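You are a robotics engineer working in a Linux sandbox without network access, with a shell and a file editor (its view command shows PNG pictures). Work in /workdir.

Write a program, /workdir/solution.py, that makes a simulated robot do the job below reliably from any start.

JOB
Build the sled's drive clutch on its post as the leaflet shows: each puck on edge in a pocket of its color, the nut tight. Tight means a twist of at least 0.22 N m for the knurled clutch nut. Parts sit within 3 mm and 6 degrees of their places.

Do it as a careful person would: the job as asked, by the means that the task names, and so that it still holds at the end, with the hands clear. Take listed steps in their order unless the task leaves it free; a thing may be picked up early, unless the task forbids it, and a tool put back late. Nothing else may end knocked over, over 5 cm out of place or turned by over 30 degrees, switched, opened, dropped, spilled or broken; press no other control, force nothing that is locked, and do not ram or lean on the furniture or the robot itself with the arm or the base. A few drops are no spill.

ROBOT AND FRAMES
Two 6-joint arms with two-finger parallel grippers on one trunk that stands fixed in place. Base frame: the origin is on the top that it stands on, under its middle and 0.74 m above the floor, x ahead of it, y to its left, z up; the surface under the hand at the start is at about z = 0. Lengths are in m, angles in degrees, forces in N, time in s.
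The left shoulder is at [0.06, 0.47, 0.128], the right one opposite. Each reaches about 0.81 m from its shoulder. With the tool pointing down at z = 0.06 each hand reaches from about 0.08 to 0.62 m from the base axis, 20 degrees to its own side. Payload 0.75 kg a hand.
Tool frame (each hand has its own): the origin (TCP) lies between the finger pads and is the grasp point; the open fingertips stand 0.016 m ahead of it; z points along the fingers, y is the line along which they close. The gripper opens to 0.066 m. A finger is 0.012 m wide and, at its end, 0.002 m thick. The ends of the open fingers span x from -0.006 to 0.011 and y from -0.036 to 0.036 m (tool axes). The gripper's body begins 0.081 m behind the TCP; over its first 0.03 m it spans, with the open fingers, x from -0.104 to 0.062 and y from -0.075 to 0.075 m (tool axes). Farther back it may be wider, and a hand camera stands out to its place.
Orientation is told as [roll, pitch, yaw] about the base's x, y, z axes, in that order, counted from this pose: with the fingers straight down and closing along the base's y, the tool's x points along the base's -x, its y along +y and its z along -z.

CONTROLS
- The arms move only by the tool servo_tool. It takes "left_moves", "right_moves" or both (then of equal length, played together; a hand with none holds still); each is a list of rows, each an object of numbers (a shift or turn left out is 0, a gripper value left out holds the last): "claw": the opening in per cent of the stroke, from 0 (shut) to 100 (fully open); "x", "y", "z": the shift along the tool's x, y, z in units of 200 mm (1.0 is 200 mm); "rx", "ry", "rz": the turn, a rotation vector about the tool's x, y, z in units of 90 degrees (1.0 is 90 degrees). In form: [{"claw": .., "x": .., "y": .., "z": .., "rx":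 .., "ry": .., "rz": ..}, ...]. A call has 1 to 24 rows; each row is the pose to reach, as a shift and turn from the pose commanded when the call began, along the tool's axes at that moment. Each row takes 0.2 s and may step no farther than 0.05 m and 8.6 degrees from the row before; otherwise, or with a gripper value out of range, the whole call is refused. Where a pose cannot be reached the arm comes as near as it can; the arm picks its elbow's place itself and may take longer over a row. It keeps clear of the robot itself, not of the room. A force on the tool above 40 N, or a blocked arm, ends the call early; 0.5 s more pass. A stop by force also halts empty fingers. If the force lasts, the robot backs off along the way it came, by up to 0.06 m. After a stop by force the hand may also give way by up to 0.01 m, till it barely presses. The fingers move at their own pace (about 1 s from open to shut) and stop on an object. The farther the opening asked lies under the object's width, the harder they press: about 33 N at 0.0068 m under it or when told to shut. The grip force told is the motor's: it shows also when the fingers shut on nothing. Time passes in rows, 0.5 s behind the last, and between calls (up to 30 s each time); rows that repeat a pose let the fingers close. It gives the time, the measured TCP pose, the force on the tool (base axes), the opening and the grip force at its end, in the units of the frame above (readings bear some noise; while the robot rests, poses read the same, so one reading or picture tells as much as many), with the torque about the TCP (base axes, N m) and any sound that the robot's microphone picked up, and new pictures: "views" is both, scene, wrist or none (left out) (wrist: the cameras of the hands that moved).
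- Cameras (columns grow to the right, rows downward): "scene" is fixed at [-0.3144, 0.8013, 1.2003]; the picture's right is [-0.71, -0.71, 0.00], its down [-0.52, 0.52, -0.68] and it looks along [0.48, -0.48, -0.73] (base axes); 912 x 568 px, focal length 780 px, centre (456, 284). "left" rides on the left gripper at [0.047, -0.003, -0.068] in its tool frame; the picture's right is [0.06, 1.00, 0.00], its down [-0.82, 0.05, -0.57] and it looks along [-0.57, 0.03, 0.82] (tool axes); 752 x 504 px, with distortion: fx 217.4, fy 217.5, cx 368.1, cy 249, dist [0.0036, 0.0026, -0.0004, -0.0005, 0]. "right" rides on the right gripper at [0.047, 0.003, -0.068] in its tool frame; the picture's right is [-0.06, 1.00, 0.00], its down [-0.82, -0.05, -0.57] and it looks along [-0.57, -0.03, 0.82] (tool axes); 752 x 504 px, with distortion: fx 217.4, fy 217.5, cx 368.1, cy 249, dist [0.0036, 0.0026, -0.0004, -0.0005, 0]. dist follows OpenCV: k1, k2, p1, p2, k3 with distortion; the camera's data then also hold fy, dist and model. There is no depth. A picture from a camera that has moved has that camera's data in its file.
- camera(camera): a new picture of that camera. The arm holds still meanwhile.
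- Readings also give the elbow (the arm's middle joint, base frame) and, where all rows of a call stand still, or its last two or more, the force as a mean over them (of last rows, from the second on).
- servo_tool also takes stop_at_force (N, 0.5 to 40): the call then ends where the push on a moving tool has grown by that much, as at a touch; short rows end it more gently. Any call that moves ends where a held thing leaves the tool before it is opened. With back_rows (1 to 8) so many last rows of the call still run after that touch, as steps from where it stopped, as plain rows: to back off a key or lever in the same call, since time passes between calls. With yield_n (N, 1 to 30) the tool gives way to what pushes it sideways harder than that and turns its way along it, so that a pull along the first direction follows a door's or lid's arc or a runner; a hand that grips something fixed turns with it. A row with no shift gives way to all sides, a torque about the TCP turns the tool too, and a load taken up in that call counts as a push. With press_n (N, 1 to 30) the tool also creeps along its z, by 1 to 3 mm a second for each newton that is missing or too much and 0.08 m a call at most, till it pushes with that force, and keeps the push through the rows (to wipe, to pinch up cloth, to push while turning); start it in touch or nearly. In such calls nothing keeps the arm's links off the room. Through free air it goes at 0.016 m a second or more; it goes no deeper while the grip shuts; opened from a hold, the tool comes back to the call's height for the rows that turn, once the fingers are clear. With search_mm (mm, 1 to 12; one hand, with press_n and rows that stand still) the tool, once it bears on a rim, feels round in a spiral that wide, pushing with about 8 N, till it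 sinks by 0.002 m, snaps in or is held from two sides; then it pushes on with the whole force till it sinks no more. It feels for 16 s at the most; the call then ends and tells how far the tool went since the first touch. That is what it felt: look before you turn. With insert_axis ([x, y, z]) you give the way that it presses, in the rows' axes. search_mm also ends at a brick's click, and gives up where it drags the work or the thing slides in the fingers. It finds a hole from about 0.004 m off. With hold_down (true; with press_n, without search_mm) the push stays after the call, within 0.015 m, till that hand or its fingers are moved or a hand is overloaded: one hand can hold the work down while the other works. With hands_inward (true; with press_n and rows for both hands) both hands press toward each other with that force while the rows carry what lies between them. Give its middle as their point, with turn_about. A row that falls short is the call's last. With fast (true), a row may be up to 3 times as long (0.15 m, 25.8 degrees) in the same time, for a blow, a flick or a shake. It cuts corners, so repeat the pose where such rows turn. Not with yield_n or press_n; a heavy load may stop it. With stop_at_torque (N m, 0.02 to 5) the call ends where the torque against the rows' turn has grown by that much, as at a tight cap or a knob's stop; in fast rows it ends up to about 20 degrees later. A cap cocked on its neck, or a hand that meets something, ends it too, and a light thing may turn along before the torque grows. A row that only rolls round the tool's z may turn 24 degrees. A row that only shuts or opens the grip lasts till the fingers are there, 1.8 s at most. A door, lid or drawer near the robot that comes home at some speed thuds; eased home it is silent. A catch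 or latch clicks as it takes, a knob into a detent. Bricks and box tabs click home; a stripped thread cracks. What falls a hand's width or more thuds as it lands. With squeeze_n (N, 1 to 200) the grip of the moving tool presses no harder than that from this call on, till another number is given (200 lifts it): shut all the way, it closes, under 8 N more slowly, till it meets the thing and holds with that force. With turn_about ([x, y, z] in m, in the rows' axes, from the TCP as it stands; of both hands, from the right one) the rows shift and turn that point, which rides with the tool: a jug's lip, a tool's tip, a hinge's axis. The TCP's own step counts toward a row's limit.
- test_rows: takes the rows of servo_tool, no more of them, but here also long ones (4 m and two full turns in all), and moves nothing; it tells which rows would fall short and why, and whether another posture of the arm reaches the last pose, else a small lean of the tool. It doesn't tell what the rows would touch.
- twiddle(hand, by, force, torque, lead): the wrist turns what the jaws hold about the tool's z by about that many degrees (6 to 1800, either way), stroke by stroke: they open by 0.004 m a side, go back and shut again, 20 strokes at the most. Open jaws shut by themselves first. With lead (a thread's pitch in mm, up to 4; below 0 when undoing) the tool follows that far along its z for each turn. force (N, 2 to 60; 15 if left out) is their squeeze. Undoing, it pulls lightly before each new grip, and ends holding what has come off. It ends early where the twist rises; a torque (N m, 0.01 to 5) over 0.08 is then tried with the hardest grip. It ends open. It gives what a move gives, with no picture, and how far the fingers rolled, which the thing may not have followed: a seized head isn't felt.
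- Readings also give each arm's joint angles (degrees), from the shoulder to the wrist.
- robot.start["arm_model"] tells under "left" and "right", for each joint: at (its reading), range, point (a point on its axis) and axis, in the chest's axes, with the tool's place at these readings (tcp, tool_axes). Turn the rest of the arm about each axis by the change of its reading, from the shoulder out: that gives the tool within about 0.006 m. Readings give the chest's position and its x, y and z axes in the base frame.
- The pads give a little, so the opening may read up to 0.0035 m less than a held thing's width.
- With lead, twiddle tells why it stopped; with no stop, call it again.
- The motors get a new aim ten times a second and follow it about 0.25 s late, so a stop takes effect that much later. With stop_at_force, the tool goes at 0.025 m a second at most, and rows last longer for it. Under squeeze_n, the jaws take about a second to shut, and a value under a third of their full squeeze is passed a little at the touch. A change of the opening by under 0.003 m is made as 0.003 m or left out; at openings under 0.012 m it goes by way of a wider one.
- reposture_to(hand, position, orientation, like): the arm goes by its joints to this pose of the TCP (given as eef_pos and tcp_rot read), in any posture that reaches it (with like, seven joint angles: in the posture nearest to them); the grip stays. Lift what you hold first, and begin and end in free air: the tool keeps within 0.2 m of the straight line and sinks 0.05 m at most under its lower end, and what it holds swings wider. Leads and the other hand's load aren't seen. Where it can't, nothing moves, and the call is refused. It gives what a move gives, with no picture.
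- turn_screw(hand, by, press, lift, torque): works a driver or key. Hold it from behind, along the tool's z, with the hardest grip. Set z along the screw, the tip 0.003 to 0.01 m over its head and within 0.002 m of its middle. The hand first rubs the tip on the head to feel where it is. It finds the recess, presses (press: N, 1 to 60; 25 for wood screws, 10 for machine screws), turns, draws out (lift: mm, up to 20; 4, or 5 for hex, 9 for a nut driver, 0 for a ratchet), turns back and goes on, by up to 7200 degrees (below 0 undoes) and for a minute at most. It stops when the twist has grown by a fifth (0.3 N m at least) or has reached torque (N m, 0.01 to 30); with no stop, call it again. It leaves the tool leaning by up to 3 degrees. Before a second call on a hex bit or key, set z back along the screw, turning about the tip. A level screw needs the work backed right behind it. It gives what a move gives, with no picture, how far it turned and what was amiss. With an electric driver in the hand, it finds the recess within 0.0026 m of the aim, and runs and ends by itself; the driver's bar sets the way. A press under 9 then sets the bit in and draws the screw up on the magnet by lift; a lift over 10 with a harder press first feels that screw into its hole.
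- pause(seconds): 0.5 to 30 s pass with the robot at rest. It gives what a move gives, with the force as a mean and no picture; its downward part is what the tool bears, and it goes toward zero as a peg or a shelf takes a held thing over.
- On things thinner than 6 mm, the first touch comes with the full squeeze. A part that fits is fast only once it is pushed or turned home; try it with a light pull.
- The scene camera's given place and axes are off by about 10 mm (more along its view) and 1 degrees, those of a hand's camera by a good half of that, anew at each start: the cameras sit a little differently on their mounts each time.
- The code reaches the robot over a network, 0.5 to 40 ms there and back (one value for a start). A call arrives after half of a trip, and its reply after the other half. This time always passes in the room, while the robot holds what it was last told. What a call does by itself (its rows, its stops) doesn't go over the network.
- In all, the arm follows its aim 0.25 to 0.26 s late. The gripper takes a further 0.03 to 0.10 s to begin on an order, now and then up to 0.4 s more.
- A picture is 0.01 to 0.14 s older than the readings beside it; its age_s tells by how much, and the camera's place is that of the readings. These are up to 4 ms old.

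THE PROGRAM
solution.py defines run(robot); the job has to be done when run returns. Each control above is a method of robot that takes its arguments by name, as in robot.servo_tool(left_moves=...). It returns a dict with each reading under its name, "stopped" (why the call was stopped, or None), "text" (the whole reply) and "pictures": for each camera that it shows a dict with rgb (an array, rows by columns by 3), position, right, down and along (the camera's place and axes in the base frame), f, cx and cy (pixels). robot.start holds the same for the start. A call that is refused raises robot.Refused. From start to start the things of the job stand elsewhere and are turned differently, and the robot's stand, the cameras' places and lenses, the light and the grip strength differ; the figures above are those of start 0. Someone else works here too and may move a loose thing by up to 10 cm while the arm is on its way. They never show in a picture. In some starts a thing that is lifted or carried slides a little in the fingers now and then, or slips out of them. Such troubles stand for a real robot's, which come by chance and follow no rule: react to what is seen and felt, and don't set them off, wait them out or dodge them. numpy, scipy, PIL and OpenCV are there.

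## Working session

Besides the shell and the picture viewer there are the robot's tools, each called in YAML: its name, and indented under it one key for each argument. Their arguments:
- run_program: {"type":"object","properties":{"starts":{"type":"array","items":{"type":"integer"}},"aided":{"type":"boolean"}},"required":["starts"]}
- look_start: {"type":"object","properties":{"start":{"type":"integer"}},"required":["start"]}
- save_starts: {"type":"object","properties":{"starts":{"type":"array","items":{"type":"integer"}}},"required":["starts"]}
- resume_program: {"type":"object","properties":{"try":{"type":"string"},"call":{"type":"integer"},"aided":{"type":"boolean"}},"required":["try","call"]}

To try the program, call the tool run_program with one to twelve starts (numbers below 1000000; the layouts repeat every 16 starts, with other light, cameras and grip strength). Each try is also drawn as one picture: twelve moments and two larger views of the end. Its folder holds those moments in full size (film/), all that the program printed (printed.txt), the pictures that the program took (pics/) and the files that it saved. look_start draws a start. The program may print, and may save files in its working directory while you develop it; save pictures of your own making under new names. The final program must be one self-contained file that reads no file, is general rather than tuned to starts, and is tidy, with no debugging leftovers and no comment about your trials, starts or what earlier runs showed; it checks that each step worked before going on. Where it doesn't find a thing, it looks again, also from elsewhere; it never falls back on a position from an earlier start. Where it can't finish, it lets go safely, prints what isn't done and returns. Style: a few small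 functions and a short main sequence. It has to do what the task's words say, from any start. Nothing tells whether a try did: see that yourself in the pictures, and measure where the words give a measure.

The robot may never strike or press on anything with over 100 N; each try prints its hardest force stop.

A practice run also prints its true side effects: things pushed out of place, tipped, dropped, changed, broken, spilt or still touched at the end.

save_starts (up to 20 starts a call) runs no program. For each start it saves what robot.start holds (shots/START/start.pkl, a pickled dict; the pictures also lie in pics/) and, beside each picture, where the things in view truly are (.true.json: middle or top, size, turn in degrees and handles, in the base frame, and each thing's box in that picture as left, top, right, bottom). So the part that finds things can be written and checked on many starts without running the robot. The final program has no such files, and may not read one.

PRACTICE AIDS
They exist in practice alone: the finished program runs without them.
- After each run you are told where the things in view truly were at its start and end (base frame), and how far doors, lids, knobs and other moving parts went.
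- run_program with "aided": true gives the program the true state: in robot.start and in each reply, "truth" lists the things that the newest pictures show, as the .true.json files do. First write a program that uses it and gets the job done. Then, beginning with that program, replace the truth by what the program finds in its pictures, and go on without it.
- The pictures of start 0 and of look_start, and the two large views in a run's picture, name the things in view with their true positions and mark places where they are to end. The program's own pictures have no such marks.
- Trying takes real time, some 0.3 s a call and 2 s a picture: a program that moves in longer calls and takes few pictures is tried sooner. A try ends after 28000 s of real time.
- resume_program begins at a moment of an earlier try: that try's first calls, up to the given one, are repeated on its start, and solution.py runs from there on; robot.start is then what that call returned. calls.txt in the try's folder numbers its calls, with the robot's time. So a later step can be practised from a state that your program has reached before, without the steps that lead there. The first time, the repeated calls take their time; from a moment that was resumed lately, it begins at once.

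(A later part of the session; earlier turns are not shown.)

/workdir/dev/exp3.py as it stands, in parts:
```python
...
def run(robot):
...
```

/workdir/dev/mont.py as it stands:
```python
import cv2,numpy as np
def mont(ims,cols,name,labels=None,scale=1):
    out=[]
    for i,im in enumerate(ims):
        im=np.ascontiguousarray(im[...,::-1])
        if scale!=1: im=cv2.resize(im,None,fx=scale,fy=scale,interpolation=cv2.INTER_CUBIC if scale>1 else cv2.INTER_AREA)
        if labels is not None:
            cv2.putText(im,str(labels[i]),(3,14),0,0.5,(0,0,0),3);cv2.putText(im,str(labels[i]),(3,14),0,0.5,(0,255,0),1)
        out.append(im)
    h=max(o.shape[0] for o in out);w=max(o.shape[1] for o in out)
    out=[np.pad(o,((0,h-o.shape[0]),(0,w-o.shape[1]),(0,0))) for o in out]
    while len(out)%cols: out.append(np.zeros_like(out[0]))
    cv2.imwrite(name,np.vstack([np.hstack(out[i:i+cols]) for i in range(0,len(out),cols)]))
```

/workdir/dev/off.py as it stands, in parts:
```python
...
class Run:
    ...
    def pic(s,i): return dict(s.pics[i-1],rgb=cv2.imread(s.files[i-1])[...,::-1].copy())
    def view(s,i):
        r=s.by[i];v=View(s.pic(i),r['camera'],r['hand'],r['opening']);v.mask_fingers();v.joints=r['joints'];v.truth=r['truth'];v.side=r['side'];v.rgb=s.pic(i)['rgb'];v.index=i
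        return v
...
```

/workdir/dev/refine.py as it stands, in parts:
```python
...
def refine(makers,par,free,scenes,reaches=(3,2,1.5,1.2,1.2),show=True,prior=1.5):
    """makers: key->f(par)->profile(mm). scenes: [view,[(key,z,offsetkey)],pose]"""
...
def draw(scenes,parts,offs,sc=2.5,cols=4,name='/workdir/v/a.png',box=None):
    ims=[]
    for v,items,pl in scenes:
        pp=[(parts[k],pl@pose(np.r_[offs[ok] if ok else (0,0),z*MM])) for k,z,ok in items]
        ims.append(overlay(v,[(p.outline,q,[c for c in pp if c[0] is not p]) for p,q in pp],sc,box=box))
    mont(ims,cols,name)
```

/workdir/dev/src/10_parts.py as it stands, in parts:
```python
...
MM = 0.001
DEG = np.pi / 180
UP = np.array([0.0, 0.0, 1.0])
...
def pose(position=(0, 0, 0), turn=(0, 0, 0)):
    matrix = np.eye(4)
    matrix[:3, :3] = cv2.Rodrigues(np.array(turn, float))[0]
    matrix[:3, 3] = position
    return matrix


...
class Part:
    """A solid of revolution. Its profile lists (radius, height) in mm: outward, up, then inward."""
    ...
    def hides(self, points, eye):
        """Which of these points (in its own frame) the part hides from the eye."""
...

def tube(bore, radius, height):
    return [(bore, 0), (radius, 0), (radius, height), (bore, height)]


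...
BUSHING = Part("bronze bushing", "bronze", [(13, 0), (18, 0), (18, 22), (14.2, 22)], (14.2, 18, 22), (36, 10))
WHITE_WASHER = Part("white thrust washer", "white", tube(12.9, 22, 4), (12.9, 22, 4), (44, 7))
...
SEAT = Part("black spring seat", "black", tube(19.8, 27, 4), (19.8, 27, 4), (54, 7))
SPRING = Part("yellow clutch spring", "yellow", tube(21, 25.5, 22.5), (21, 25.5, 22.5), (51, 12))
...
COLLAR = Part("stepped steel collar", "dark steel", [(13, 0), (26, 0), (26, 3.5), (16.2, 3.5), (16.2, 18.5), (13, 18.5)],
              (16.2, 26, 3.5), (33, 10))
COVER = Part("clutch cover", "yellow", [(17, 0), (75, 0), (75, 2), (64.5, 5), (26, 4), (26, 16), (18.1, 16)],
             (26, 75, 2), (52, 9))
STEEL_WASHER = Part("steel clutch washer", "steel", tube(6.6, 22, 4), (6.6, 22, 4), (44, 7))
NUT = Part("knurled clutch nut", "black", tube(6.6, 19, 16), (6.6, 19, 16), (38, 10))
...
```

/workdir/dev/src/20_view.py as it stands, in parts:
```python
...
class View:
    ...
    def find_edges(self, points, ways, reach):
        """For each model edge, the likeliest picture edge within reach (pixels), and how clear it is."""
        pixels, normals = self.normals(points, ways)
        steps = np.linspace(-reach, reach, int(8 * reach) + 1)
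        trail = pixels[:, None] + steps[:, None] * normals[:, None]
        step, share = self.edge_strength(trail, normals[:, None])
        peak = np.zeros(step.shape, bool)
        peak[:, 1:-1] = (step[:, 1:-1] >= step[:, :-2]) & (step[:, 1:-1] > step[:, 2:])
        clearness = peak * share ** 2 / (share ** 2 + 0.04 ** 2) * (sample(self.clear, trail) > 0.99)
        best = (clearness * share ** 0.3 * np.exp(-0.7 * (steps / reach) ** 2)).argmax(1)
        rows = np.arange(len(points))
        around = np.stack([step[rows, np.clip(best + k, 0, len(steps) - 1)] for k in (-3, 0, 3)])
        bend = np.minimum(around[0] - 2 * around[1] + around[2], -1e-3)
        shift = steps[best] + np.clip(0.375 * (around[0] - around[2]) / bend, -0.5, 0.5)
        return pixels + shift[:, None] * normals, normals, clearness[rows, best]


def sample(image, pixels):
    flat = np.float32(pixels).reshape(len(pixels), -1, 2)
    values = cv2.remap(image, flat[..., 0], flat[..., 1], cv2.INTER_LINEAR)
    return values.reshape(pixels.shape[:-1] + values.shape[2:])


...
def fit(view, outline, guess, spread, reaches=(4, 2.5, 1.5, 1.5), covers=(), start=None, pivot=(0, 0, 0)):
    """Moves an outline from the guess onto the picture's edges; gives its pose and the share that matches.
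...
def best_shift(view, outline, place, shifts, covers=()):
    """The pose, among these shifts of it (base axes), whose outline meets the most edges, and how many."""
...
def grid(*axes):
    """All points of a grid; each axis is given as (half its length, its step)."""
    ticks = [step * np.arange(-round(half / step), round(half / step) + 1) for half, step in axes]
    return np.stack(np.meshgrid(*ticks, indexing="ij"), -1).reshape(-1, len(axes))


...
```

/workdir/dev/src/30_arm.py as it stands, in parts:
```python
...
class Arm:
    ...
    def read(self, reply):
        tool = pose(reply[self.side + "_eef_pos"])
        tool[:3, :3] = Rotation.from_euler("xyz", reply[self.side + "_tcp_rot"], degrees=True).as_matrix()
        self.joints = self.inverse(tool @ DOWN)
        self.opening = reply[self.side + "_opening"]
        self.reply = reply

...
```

View /workdir/v/a.png

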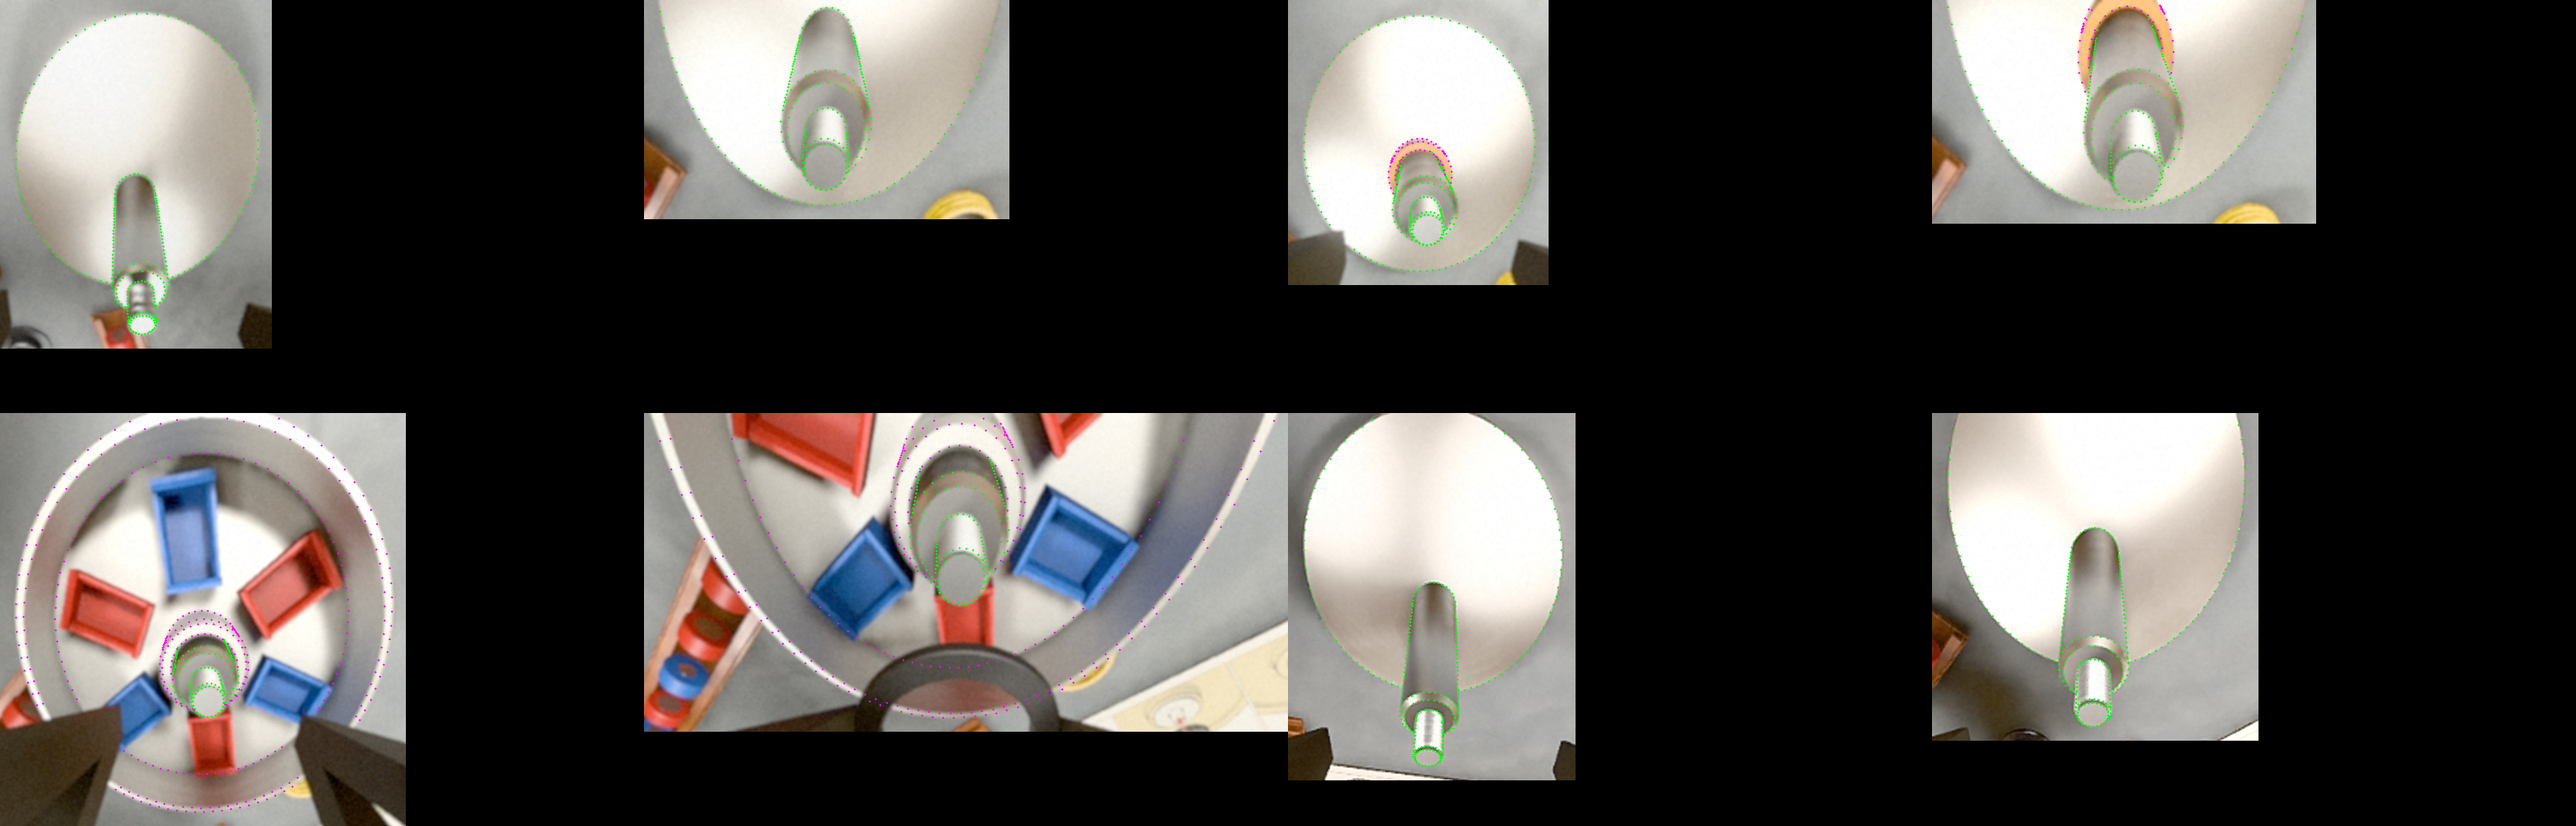

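```bash
cd /workdir/dev; cat > t4.py <<'E'
from refine import *
import refine as RF, off
r=Run(10);r8=Run(8)
par0=dict(rd=75,h1=23,rs=12.5,h2=130,h3=132,rc=10.5,rt=5.7,h4=152.5,h5=153.5,rtt=5,hc=36,
 bb=13,bc=14,ro=75,
 hb=12,ri=72.3,hf=18,rh=19,hh=50.5,rh2=17.5,ht=52,rb=14)
makers=dict(post=lambda p:[(0,p['h1']),(p['rd'],p['h1']),(p['rs'],p['hc']),(p['rs'],p['h2']),(p['rc'],p['h3']),(p['rt'],p['h3']),(p['rt'],p['h4']),(p['rtt'],p['h5']),(0,p['h5'])],
 bush=lambda p:[(p['bb'],0),(18,0),(18,22),(p['bc'],22)],
 sheave=lambda p:[(13,0),(20,0),(p['ro'],p['hb']),(p['ro'],52),(p['ri'],52),(p['ri'],p['hf']),(p['rh'],p['hf']),(p['rh'],p['hh']),(p['rh2'],p['ht']),(p['rb'],p['ht'])])
parts={k:Part(k,'',f(par0),(0,0,0)) for k,f in makers.items()}
def add(run,i,items,guess):
    v=run.view(i)
    if G!=1:
        lin=cv2.GaussianBlur(np.float32(255*(v.rgb/255)**G),(0,0),.7);lin0=lin
        gain=(v.image+5)/(lin+1)/G
        v.slopes=[cv2.Sobel(lin,-1,*o,ksize=1)/2*cv2.GaussianBlur(v.image+5,(0,0),4)/cv2.GaussianBlur(lin+1,(0,0),4)/G for o in ((1,0),(0,1))]
    def outline(eye):
        P,Wy=[],[]
        for k,z,_ in items:
            p,w=parts[k].outline(eye-UP*z*MM);p=p+UP*z*MM;seen=np.ones(len(p),bool)
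            for k2,z2,_ in items:
                if k2!=k: seen&=~parts[k2].hides(p-UP*z2*MM,eye-UP*z2*MM)
            P.append(p[seen]);Wy.append(w[seen])
        return np.vstack(P),np.vstack(Wy)
    st=best_shift(v,outline,guess,grid((.02,.001),(.02,.001),(.012,.003)))[0]
    pl,m=fit(v,outline,guess,[.03,.03,.015,3*DEG,3*DEG,1*DEG],(6,4,2.5,1.5,1.5),start=st)
    scenes.append([v,items,pl])
for G in (1,1.5,2.2):
  for which in (10,8):
    scenes=[];g=pose((.295,.226,-.002))
    if which==10:
        for i in (6,7,8,9): add(r,i,[('post',0,None)],g)
        for i in (13,15): add(r,i,[('post',0,None),('bush',36,'b')],g)
        for i in (21,23): add(r,i,[('post',0,None),('sheave',62,'s')],g)
        for i in (24,25): add(r,i,[('post',0,None),('sheave',62,'s2')],g)
        add(r,18,[('sheave',0,None)],pose((.355,.523,0)))
    else:
        for i in (6,7,8,9): add(r8,i,[('post',0,None)],pose((.3,.13,0)))
        for i in (10,11): add(r8,i,[('sheave',0,None)],pose((.327,.397,0)))
    print(G,which,end=' ')
    par,pp,offs=refine(makers,par0,['h1','rs','h2','h3','rc','rt','h4','h5','rtt','ro','ri','rh','hh','rh2','rb'],scenes,(3,2,1.5,1.2,1.2),prior=3,show=False)
E
time python3 t4.py
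```

```text
1 10 h1=21.24(0.45) rs=12.35(0.04) h2=129.09(0.19) h3=130.90(0.19) rc=10.37(0.05) rt=5.24(0.03) h4=151.55(0.16) h5=151.61(0.16) rtt=5.16(0.04) ro=73.44(0.21) ri=70.68(0.19) rh=18.61(0.07) hh=48.87(0.20) rh2=17.22(0.07) rb=13.65(0.07) edge bias 0.43 {'b': array([-0.23, -0.31]), 's': array([-0.31,  0.07]), 's2': array([ 0.14, -0.51])}
1 8 h1=23.06(0.45) rs=12.54(0.07) h2=129.86(0.59) h3=132.16(0.56) rc=10.62(0.09) rt=5.66(0.07) h4=152.42(0.54) h5=153.32(0.54) rtt=4.95(0.08) ro=72.76(0.45) ri=70.16(0.41) rh=18.42(0.14) hh=49.17(0.32) rh2=17.20(0.14) rb=13.55(0.13) edge bias 0.13 {}
1.5 10 h1=21.25(0.45) rs=12.34(0.04) h2=129.14(0.19) h3=130.97(0.19) rc=10.36(0.05) rt=5.21(0.03) h4=151.62(0.17) h5=151.66(0.16) rtt=5.14(0.04) ro=73.52(0.21) ri=70.74(0.19) rh=18.62(0.07) hh=48.89(0.20) rh2=17.23(0.07) rb=13.67(0.07) edge bias 0.17 {'b': array([-0.21, -0.32]), 's': array([-0.3 ,  0.09]), 's2': array([ 0.15, -0.56])}
1.5 8 h1=23.05(0.45) rs=12.52(0.07) h2=129.83(0.59) h3=132.15(0.56) rc=10.61(0.09) rt=5.66(0.07) h4=152.44(0.54) h5=153.31(0.54) rtt=4.96(0.08) ro=73.06(0.47) ri=70.40(0.42) rh=18.47(0.14) hh=49.21(0.30) rh2=17.23(0.14) rb=13.65(0.13) edge bias 0.05 {}
2.2 10 h1=21.32(0.46) rs=12.34(0.04) h2=129.22(0.20) h3=131.08(0.20) rc=10.36(0.05) rt=5.18(0.03) h4=151.72(0.17) h5=151.76(0.17) rtt=5.12(0.04) ro=73.70(0.22) ri=70.91(0.20) rh=18.63(0.07) hh=49.01(0.20) rh2=17.25(0.07) rb=13.70(0.07) edge bias -0.17 {'b': array([-0.2 , -0.31]), 's': array([-0.3 ,  0.12]), 's2': array([ 0.18, -0.52])}
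2.2 8 h1=23.05(0.45) rs=12.50(0.07) h2=129.81(0.59) h3=132.14(0.57) rc=10.60(0.10) rt=5.63(0.07) h4=152.43(0.54) h5=153.33(0.54) rtt=4.96(0.08) ro=73.33(0.48) ri=70.61(0.43) rh=18.51(0.14) hh=49.40(0.32) rh2=17.25(0.14) rb=13.73(0.12) edge bias -0.06 {}
real	0m20.365s
user	0m21.426s
sys	0m2.512s
```

```bash
cd /workdir/dev; cat ../runs/008_start2/printed.txt | grep -v settle | cut -c1-110 | head -40; python3 -c "
from off import *
r=Run(8);r2=Run(10)
g=lambda im:(255*(im/255)**.6).astype(np.uint8)
L=[(r,i) for i in (14,15,16,17,18,26,27,28,29,30,31,32)]+[(r2,i) for i in (11,15,23,27)]
mont([g(a.pic(i)['rgb'][100:280,285:465]) for a,i in L],4,'/workdir/v/a.png',scale=2.6,labels=[i for a,i in L])
"
```

```text
   !! 1 servo_tool None ["right joints allow a turn about the tool's z of: [160.0, -180.0]"]
   !! 2 servo_tool None ["left joints allow a turn about the tool's z of: [200.0, -140.0]"]
   !! 4 servo_tool None ["left joints allow a turn about the tool's z of: [160.0, -180.0]"]
   !! 6 servo_tool None ["left joints allow a turn about the tool's z of: [220.0, -120.0]"]
   !! 8 servo_tool None ["left joints allow a turn about the tool's z of: [240.0, -100.0]"]
mount [ 0.19 -1.72 -1.49] [-0.19  0.14  0.06]
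   !! 10 servo_tool None ["left joints allow a turn about the tool's z of: [180.0, -170.0]"]
left post 5 [306.35 139.48   2.17] [-0.09 -2.35] 0.69
   !! 12 servo_tool None ["left joints allow a turn about the tool's z of: [250.0, -90.0]"]
left post 6 [306.29 122.2    2.24] [1.16 1.23] 0.63
   !! 14 servo_tool None ["left joints allow a turn about the tool's z of: [120.0, -220.0]"]
   !! 15 servo_tool None ["left joints allow a turn about the tool's z of: [100.0, -240.0]"]
left post 7 [304.8  133.04  -1.68] [-0.77 -2.47] 0.73
   !! 17 servo_tool None ["left joints allow a turn about the tool's z of: [180.0, -160.0]"]
left post 8 [302.31 127.13   0.23] [ 1.04 -1.36] 0.69
   !! 19 servo_tool None ["left joints allow a turn about the tool's z of: [180.0, -160.0]"]
left post 9 [302.43 126.38   0.03] [ 0.51 -0.56] 0.65
   !! 21 servo_tool None ["left joints allow a turn about the tool's z of: [180.0, -160.0]"]
   !! 22 servo_tool None ["left joints allow a turn about the tool's z of: [190.0, -150.0]"]
   !! 23 servo_tool None ["left joints allow a turn about the tool's z of: [190.0, -160.0]"]
left sliding sheave 10 [331.66 393.57  -3.91] [-0.87  0.01] 0.7
   !! 25 servo_tool None ["left joints allow a turn about the tool's z of: [120.0, -230.0]"]
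left sliding sheave 11 [333.44 393.3   -0.43] [-0.27 -0.07] 0.65
   !! 27 servo_tool None ["left joints allow a turn about the tool's z of: [190.0, -160.0]"]
   !! 28 servo_tool None ["left joints allow a turn about the tool's z of: [170.0, -180.0]"]
   !! 29 servo_tool None ["left joints allow a turn about the tool's z of: [170.0, -180.0]"]
left clutch cover 12 [537.66 512.22  -5.03] [-0.   -0.63] 0.59
   !! 31 servo_tool None ["left joints allow a turn about the tool's z of: [100.0, -240.0]"]
left clutch cover 13 [537.28 511.61  -2.12] [ 0.33 -0.4 ] 0.65
   !! 33 servo_tool None ["left joints allow a turn about the tool's z of: [170.0, -180.0]"]
error [-0.01  0.25 -0.49 -1.86 -0.95  1.38 -0.03  0.22]
   !! 34 servo_tool None ["left joints allow a turn about the tool's z of: [170.0, -170.0]"]
   !! 35 servo_tool None ["left joints allow a turn about the tool's z of: [170.0, -170.0]"]
   !! 36 servo_tool None ["left joints allow a turn about the tool's z of: [170.0, -170.0]"]
   !! 37 servo_tool None ["left joints allow a turn about the tool's z of: [170.0, -170.0]"]
   !! 38 servo_tool None ["left joints allow a turn about the tool's z of: [170.0, -170.0]"]
   !! 39 servo_tool None ["left joints allow a turn about the tool's z of: [170.0, -170.0]"]
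left bronze bushing 14 [151.5  152.88  -2.3 ] [0.69 0.  ] 0.76
   !! 41 servo_tool None ["left joints allow a turn about the tool's z of: [170.0, -170.0]"]
   !! 42 servo_tool None ["left joints allow a turn about the tool's z of: [170.0, -170.0]"]
```

View /workdir/v/a.png

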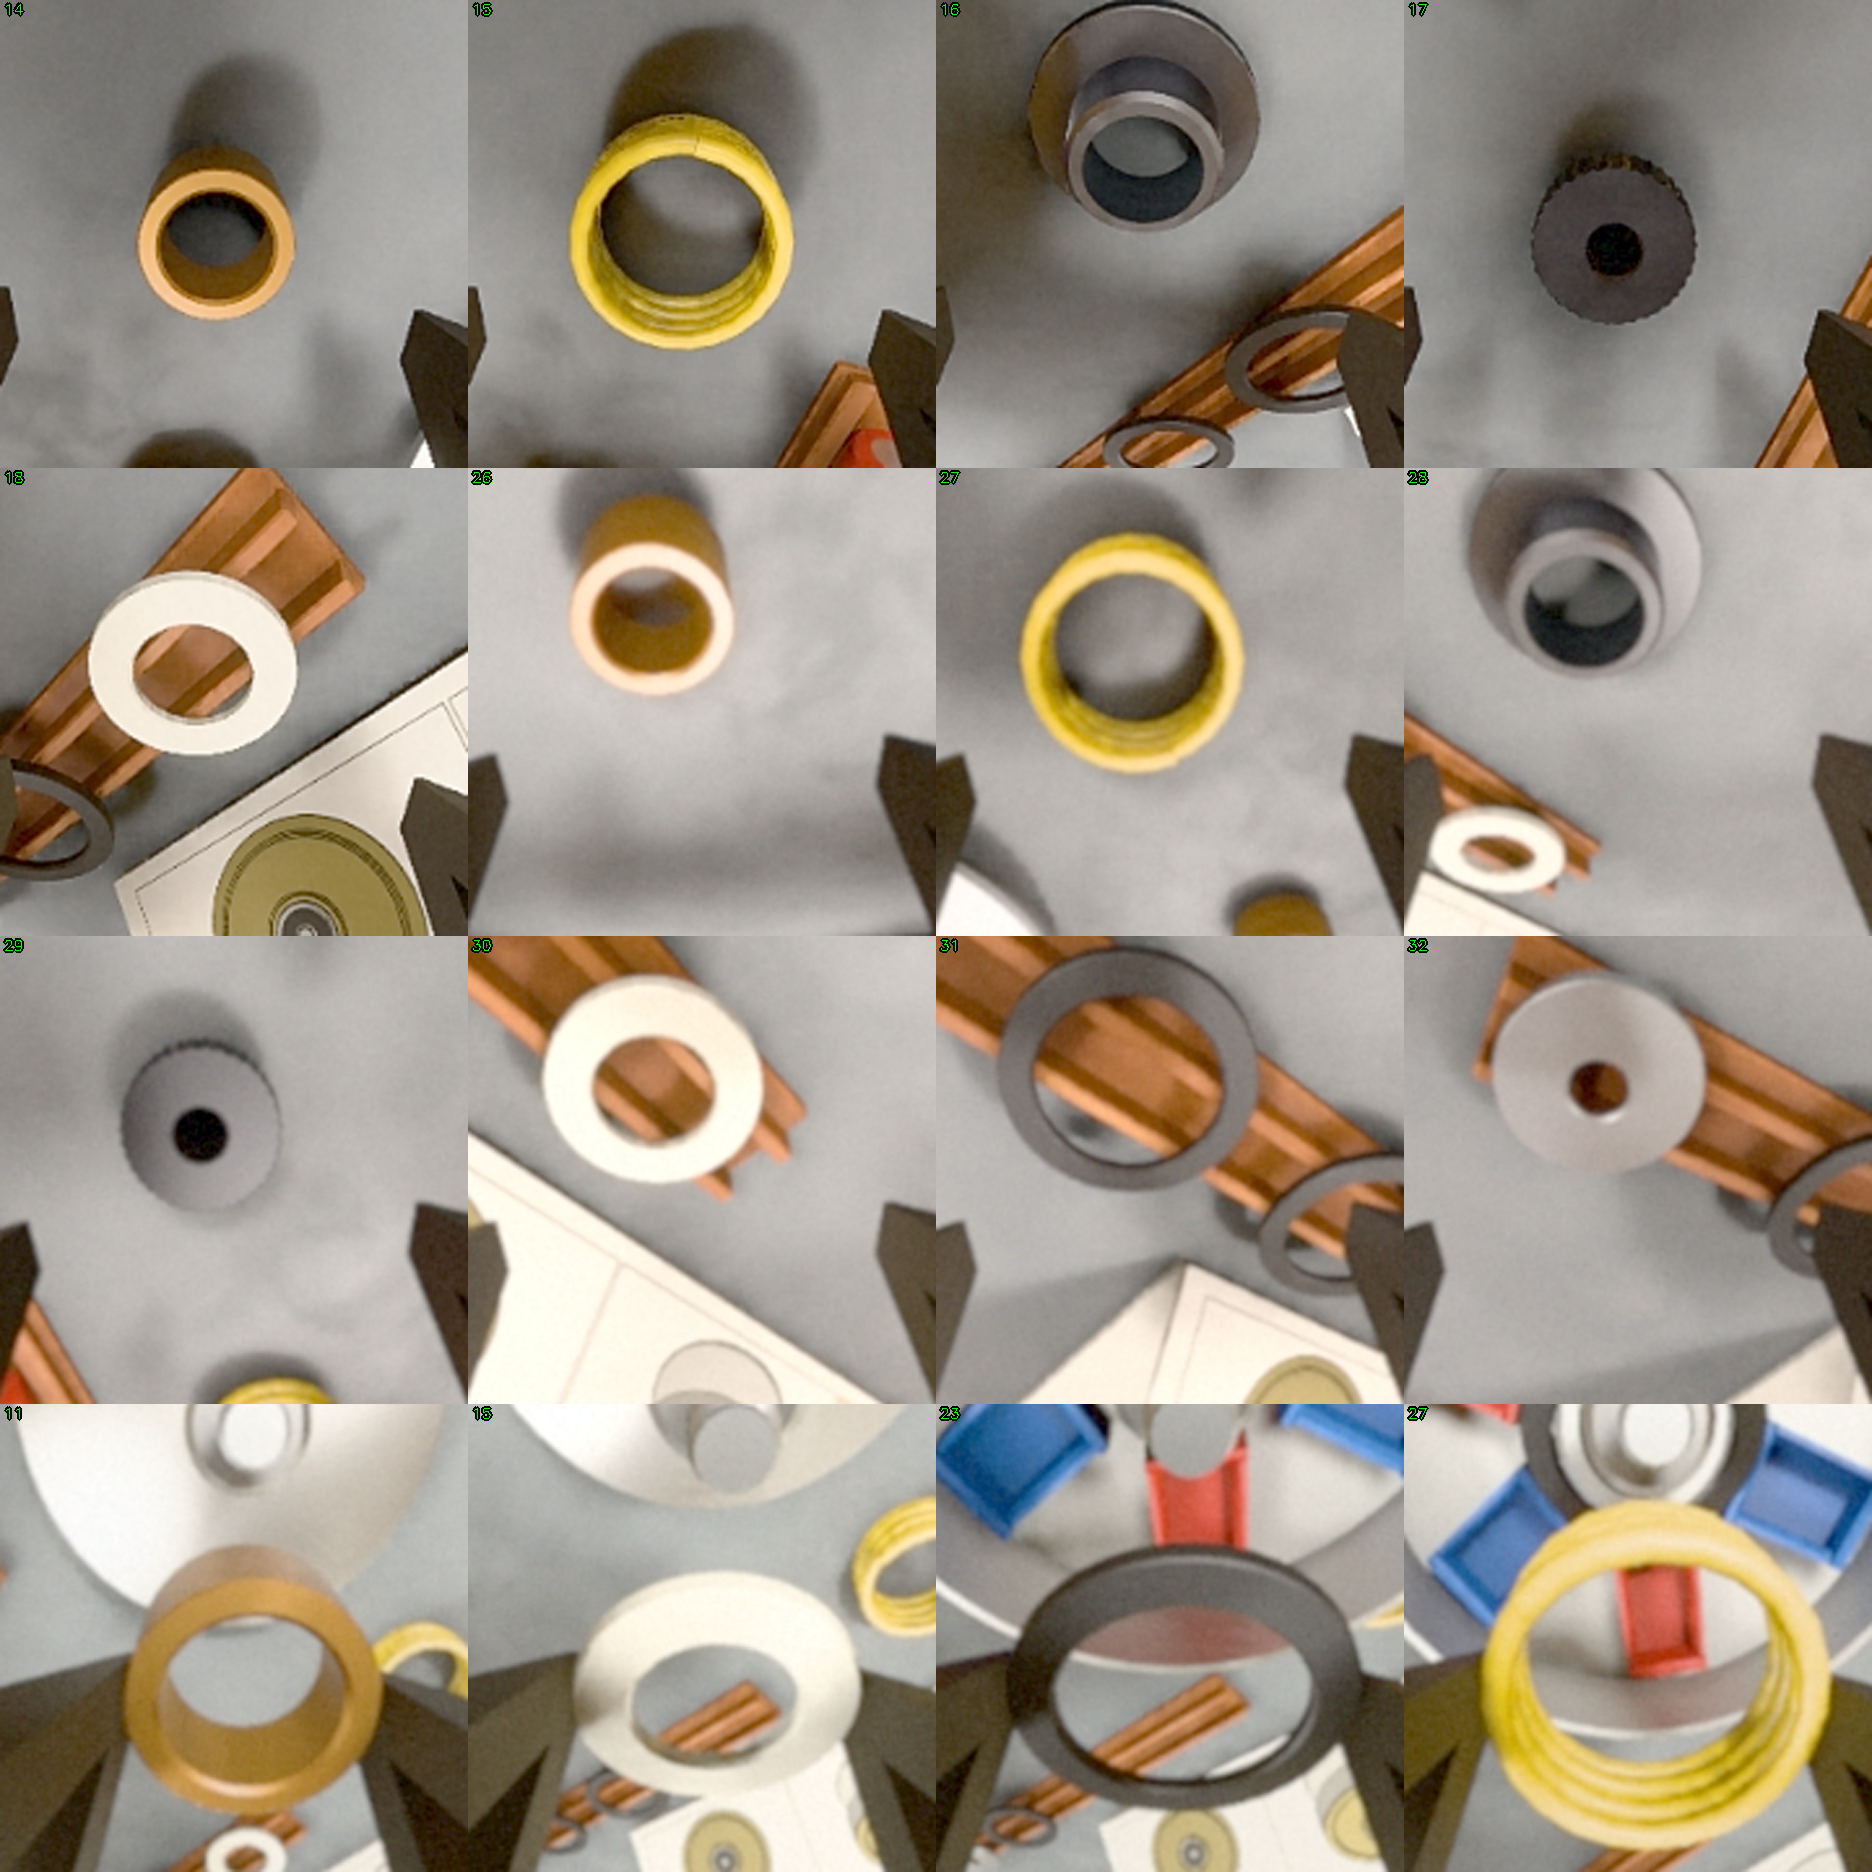

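```bash
cd /workdir/dev; python3 - <<'E'
p='src/20_view.py'
s=open(p).read()
s=s.replace('''        return pixels + shift[:, None] * normals, normals, clearness[rows, best]
''','''        found = pixels + shift[:, None] * normals
        ahead, behind = (sample(self.image, found + k * normals).mean(1) for k in (2, -2))
        glare = 0.3 * (ahead - behind) / (ahead + behind + 10)     # the bright side of an edge bleeds outward
        return found + glare[:, None] * normals, normals, clearness[rows, best]
''')
open(p,'w').write(s)
E
cat > t5.py <<'E'
from refine import *
r=Run(10);r8=Run(8)
par0=dict(rd=75,h1=23,rs=12.5,h2=130,h3=132,rc=10.5,rt=5.7,h4=152.5,h5=153.5,rtt=5,hc=36,
 bb=13,bc=14,bh=21,ro=75,hb=12,ri=72.3,hf=17.5,rh=19,hh=49.5,rh2=17.6,ht=51,rb=14,
 wb=12.9,wh=4,sb=19.8,sh=4,tb=6.6,th=4,nb=6.6,nh=16,nr=18.7,pb=21,ph=22.5,p0=1,cf=3.5,cb=16.4,ch=17.5,cc=15.5,ct=18.5,ci=13,
 v1=2,v2=64.5,v3=5,v4=4,v5=26,v6=15,v7=25,v8=16,v9=18.1,vb=17,vh=15)
makers=dict(post=lambda p:[(0,p['h1']),(p['rd'],p['h1']),(p['rs'],p['hc']),(p['rs'],p['h2']),(p['rc'],p['h3']),(p['rt'],p['h3']),(p['rt'],p['h4']),(p['rtt'],p['h5']),(0,p['h5'])],
 bush=lambda p:[(p['bb'],0),(18,0),(18,22),(p['bc'],22),(p['bb'],p['bh'])],
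 sheave=lambda p:[(13,0),(20,0),(p['ro'],p['hb']),(p['ro'],52),(p['ri'],52),(p['ri'],p['hf']),(p['rh'],p['hf']),(p['rh'],p['hh']),(p['rh2'],p['ht']),(p['rb'],p['ht'])],
 white=lambda p:tube(p['wb'],22,p['wh']),seat=lambda p:tube(p['sb'],27,p['sh']),steel=lambda p:tube(p['tb'],22,p['th']),nut=lambda p:tube(p['nb'],p['nr'],p['nh']),
 spring=lambda p:[(p['pb'],p['p0']),(25.5,p['p0']),(25.5,p['ph']),(p['pb'],p['ph'])],
 collar=lambda p:[(p['ci'],0),(26,0),(26,p['cf']),(p['cb'],p['cf']),(p['cb'],p['ch']),(p['cc'],p['ct']),(p['ci'],p['ct'])],
 cover=lambda p:[(p['vb'],0),(75,0),(75,p['v1']),(p['v2'],p['v3']),(p['v5'],p['v4']),(p['v5'],p['v8']),(p['v9'],p['v8'])])
parts={k:Part(k,'',f(par0),(0,0,0)) for k,f in makers.items()}
def add(run,i,items,guess):
    v=run.view(i)
    def outline(eye):
        P,Wy=[],[]
        for k,z,_ in items:
            p,w=parts[k].outline(eye-UP*z*MM);p=p+UP*z*MM;seen=np.ones(len(p),bool)
            for k2,z2,_ in items:
                if k2!=k: seen&=~parts[k2].hides(p-UP*z2*MM,eye-UP*z2*MM)
            P.append(p[seen]);Wy.append(w[seen])
        return np.vstack(P),np.vstack(Wy)
    st=best_shift(v,outline,guess,grid((.02,.001),(.02,.001),(.012,.003)))[0]
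    pl,m=fit(v,outline,guess,[.03,.03,.015,3*DEG,3*DEG,1*DEG],(6,4,2.5,1.5,1.5),start=st)
    scenes.append([v,items,pl])
def tp(run,i,name,k=0):
    t=[t for t in run.by[i]['truth'] if t['name']==name][k];return pose(np.r_[t['centre'][:2],t['foot_top_z'][0]])
scenes=[];g=pose((.295,.226,-.002))
for i in (6,7,8,9): add(r,i,[('post',0,None)],g)
for i in (13,15): add(r,i,[('post',0,None),('bush',36,'b')],g)
for i in (21,23): add(r,i,[('post',0,None),('sheave',62,'s')],g)
for i in (24,25): add(r,i,[('post',0,None),('sheave',62,'s2')],g)
add(r,18,[('sheave',0,None)],pose((.355,.523,0)))
for i in (6,7,8,9): add(r8,i,[('post',0,None)],pose((.3,.13,0)))
for i in (10,11): add(r8,i,[('sheave',0,None)],pose((.327,.397,0)))
par,pp,offs=refine(makers,par0,['h1','hc','h2','h3','rc','rt','h4','h5','rtt','ri','hf','rh','hh','rh2','ht','rb'],scenes,(3,2,1.5,1.2,1.2),prior=1,show=False)
allsc=[]
for key,name,free,L in [('bush',BUSHING.name,['bb','bc','bh'],[(r8,14),(r8,26),(r,10),(r,11)]),('white',WHITE_WASHER.name,['wb','wh'],[(r8,18),(r8,30),(r,14),(r,15)]),
  ('seat',SEAT.name,['sb','sh'],[(r8,31,1),(r,22),(r,23)]),('steel',STEEL_WASHER.name,['tb','th'],[(r8,32)]),('nut',NUT.name,['nb','nh'],[(r8,17),(r8,29)]),
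  ('spring',SPRING.name,['pb','p0'],[(r8,15),(r8,27),(r,26),(r,27)]),('collar',COLLAR.name,['cf','cb','ch','cc','ct','ci'],[(r8,16),(r8,28)]),('cover',COVER.name,['v1','v2','v3','v4','v5','v8','v9','vb'],[(r8,12),(r8,13)])]:
    scenes=[]
    for it in L: add(it[0],it[1],[(key,0,None)],tp(it[0],it[1],name,*it[2:]))
    print(key,end=' ');par,pp,offs=refine(makers,par,free,scenes,(2,1.5,1.2,1.2),prior=1,show=key=='cover');allsc+=scenes
    print('   ',[(s[0].index,(s[2][:3,3]*1000).round(1).tolist(),(s[2][:2,2]/DEG).round(1).tolist()) for s in scenes])
draw(allsc[-2:],pp,offs,4,2)
E
python3 t5.py
```

```text
h1=22.59(0.30) hc=35.50(0.36) h2=129.45(0.17) h3=131.65(0.16) rc=10.55(0.03) rt=5.54(0.03) h4=151.88(0.17) h5=152.96(0.17) rtt=4.95(0.03) ri=72.28(0.04) hf=16.92(0.11) rh=19.02(0.04) hh=48.95(0.17) rh2=17.66(0.05) ht=50.91(0.15) rb=13.99(0.05) edge bias 0.08 {'b': array([-0.32, -0.24]), 's': array([-0.02, -0.03]), 's2': array([ 0.54, -0.73])}
bush bb=13.66(0.09) bc=13.71(0.10) bh=21.90(0.21) edge bias -0.61 {}
    [(14, [151.3, 153.7, -0.7], [0.6, -0.7]), (26, [156.7, 157.2, -7.1], [-0.0, -0.1]), (10, [148.7, 189.2, -4.1], [0.3, 0.2]), (11, [316.7, 204.2, 164.4], [-1.0, 1.7])]
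white wb=12.91(0.11) wh=2.50(0.18) edge bias -0.05 {}
    [(18, [464.8, -10.9, 15.3], [0.1, 0.6]), (30, [467.8, -10.8, 20.7], [-0.3, -0.3]), (14, [459.0, 91.7, 16.9], [-1.5, 1.2]), (15, [316.6, 204.9, 160.7], [0.1, 1.9])]
seat sb=20.00(0.07) sh=2.72(0.21) edge bias -0.43 {}
    [(31, [466.2, -161.1, 17.8], [1.0, 0.1]), (22, [458.1, 16.7, 15.5], [0.6, -0.7]), (23, [318.5, 204.1, 163.2], [-0.2, 0.6])]
steel tb=6.94(0.50) th=3.15(0.69) edge bias 1.18 {}
    [(32, [465.7, -241.1, 14.7], [-0.0, -1.0])]
nut nb=6.21(0.22) nh=15.83(0.91) edge bias -1.47 {}
    [(17, [163.9, -73.3, -0.9], [1.9, 0.4]), (29, [169.2, -75.1, -6.5], [-1.6, -0.2])]
spring pb=21.64(0.11) p0=1.52(0.26) edge bias -0.02 {}
    [(15, [173.6, 41.2, -1.6], [-0.3, -0.6]), (27, [177.6, 41.4, -2.2], [0.3, 1.9]), (26, [433.9, 222.3, -2.5], [1.1, -0.7]), (27, [318.3, 202.8, 155.9], [1.1, -0.9])]
collar cf=3.59(0.31) cb=16.98(0.07) ch=17.31(0.38) cc=15.76(0.09) ct=18.56(0.35) ci=13.07(0.10) edge bias 0.18 {}
    [(16, [380.7, -57.1, 0.3], [0.4, 0.3]), (28, [384.4, -58.0, 0.9], [-0.1, 1.0])]
cover v1=2.38(0.44) v2=64.38(0.12) v3=4.12(0.48) v4=3.51(0.59) v5=25.83(0.10) v8=15.15(0.52) v9=17.68(0.15) vb=18.18(0.21) edge bias -0.87 {}
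   ('cover', 0, 0) [18.18  0.  ] n 60 match 0.74
   ('cover', 1, 0) [75  0] n 34 match 0.82
   ('cover', 2, 0) [75.    2.38] n 207 match 0.85
   ('cover', 3, 0) [64.38  4.12] n 202 match 0.64
   ('cover', 4, 0) [25.83  3.51] n 53 match 0.54
   ('cover', 4, 1) [25.83  3.51] n 36 match 0.92
   ('cover', 5, 0) [25.83 15.15] n 130 match 0.71
   ('cover', 6, 0) [17.68 15.15] n 114 match 0.58
    [(12, [537.8, 512.5, -4.8], [0.5, -0.3]), (13, [537.2, 511.7, -1.7], [0.4, -0.6])]
```

View /workdir/v/a.png

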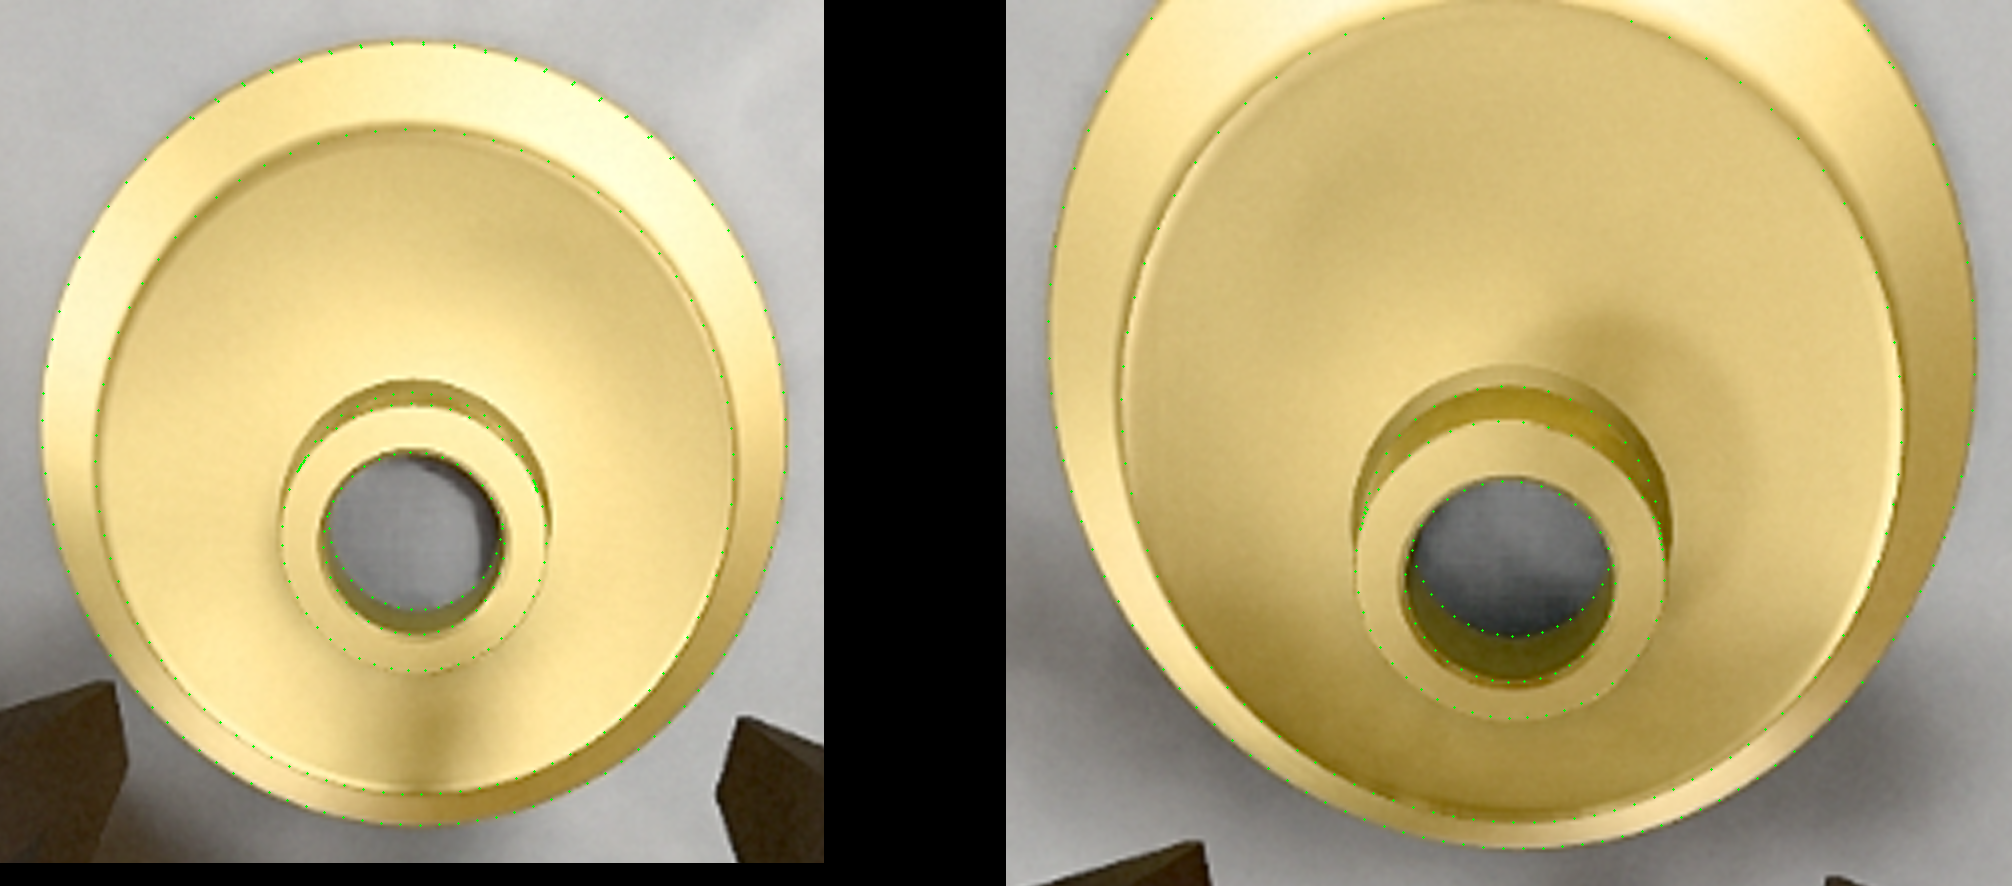

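```bash
cd /workdir/dev; python3 - <<'E'
p='src/10_parts.py'
s=open(p).read()
a=s.index('def tube(');b=s.index('PUCKS =')
s=s[:a]+'''def tube(bore, radius, low, high):
    return [(bore, low), (radius, low), (radius, high), (bore, high)]


POST = Part("post", "steel", [(0, 22.6), (75, 22.6), (12.5, 35.5), (12.5, 129.7), (10.5, 131.8), (5.6, 131.8),
                              (5.6, 152), (5, 153), (0, 153)], (25, 75, 22.6))
BUSHING = Part("bronze bushing", "bronze", [(13, 0), (18, 0), (18, 22), (13.8, 22)], (13.8, 18, 22), (36, 10))
WHITE_WASHER = Part("white thrust washer", "white", tube(12.9, 22, 0.7, 3.3), (12.9, 22, 3.3), (44, 6))
SHEAVE = Part("sliding sheave", "steel", [(13, 0), (20, 0), (75, 12), (75, 52), (72.3, 52), (72.3, 17), (19, 17),
                                         (19, 49), (17.7, 51), (14, 51)], (72, 75, 52), (38, 18))
SEAT = Part("black spring seat", "black", tube(20, 27, 0.7, 3.3), (20, 27, 3.3), (54, 6))
SPRING = Part("yellow clutch spring", "yellow", tube(21.5, 25.5, 1.5, 22.5), (21.5, 25.5, 22.5), (51, 11))
RED_PUCK = Part("red clutch puck", "red", tube(0, 14, 0, 16), (7, 14, 16), (16, 12))
BLUE_PUCK = Part("blue clutch puck", "blue", tube(0, 14, 0, 16), (7, 14, 16), (16, 12))
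COLLAR = Part("stepped steel collar", "dark steel", [(13, 0), (26, 0), (26, 3.6), (17, 3.6), (17, 17.3), (15.8, 18.5),
                                                    (13, 18.5)], (17, 26, 3.6), (34, 10))
COVER = Part("clutch cover", "yellow", [(18, 0), (75, 0), (75, 2.4), (64.4, 4.2), (26, 4), (26, 15.5), (17.8, 15.5)],
             (26, 75, 2.4), (52, 9))
STEEL_WASHER = Part("steel clutch washer", "steel", tube(6.8, 22, 0.7, 3.3), (6.8, 22, 3.3), (44, 6))
NUT = Part("knurled clutch nut", "black", tube(6.3, 18.8, 0, 16), (6.3, 18.8, 16), (38, 10))
'''+s[b:]
open(p,'w').write(s)
E
cd /workdir; python3 - <<'E'
import json,cv2,numpy as np
for s in range(16):
    seen={}
    for c in ['scene','left','right']:
        for t in json.load(open(f'shots/{s}/pics/000_{c}.true.json'))['things']:
            if not any(k in t['name'] for k in ('puck','washer','seat','spring','collar','cover','sheave','bushing','knurled')): seen[(t['name'],tuple(t['centre']))]=t['size']
    print(s,seen)
ims=[cv2.imread(f'shots/{s}/pics/000_scene.png') for s in (9,12,13,6)]
cv2.imwrite('v/a.png',np.vstack([np.hstack(ims[:2]),np.hstack(ims[2:])]))
E
```

```text
0 {}
1 {}
2 {}
3 {}
4 {}
5 {}
6 {}
7 {}
8 {}
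9 {}
10 {}
11 {}
12 {}
13 {}
14 {}
15 {}
```

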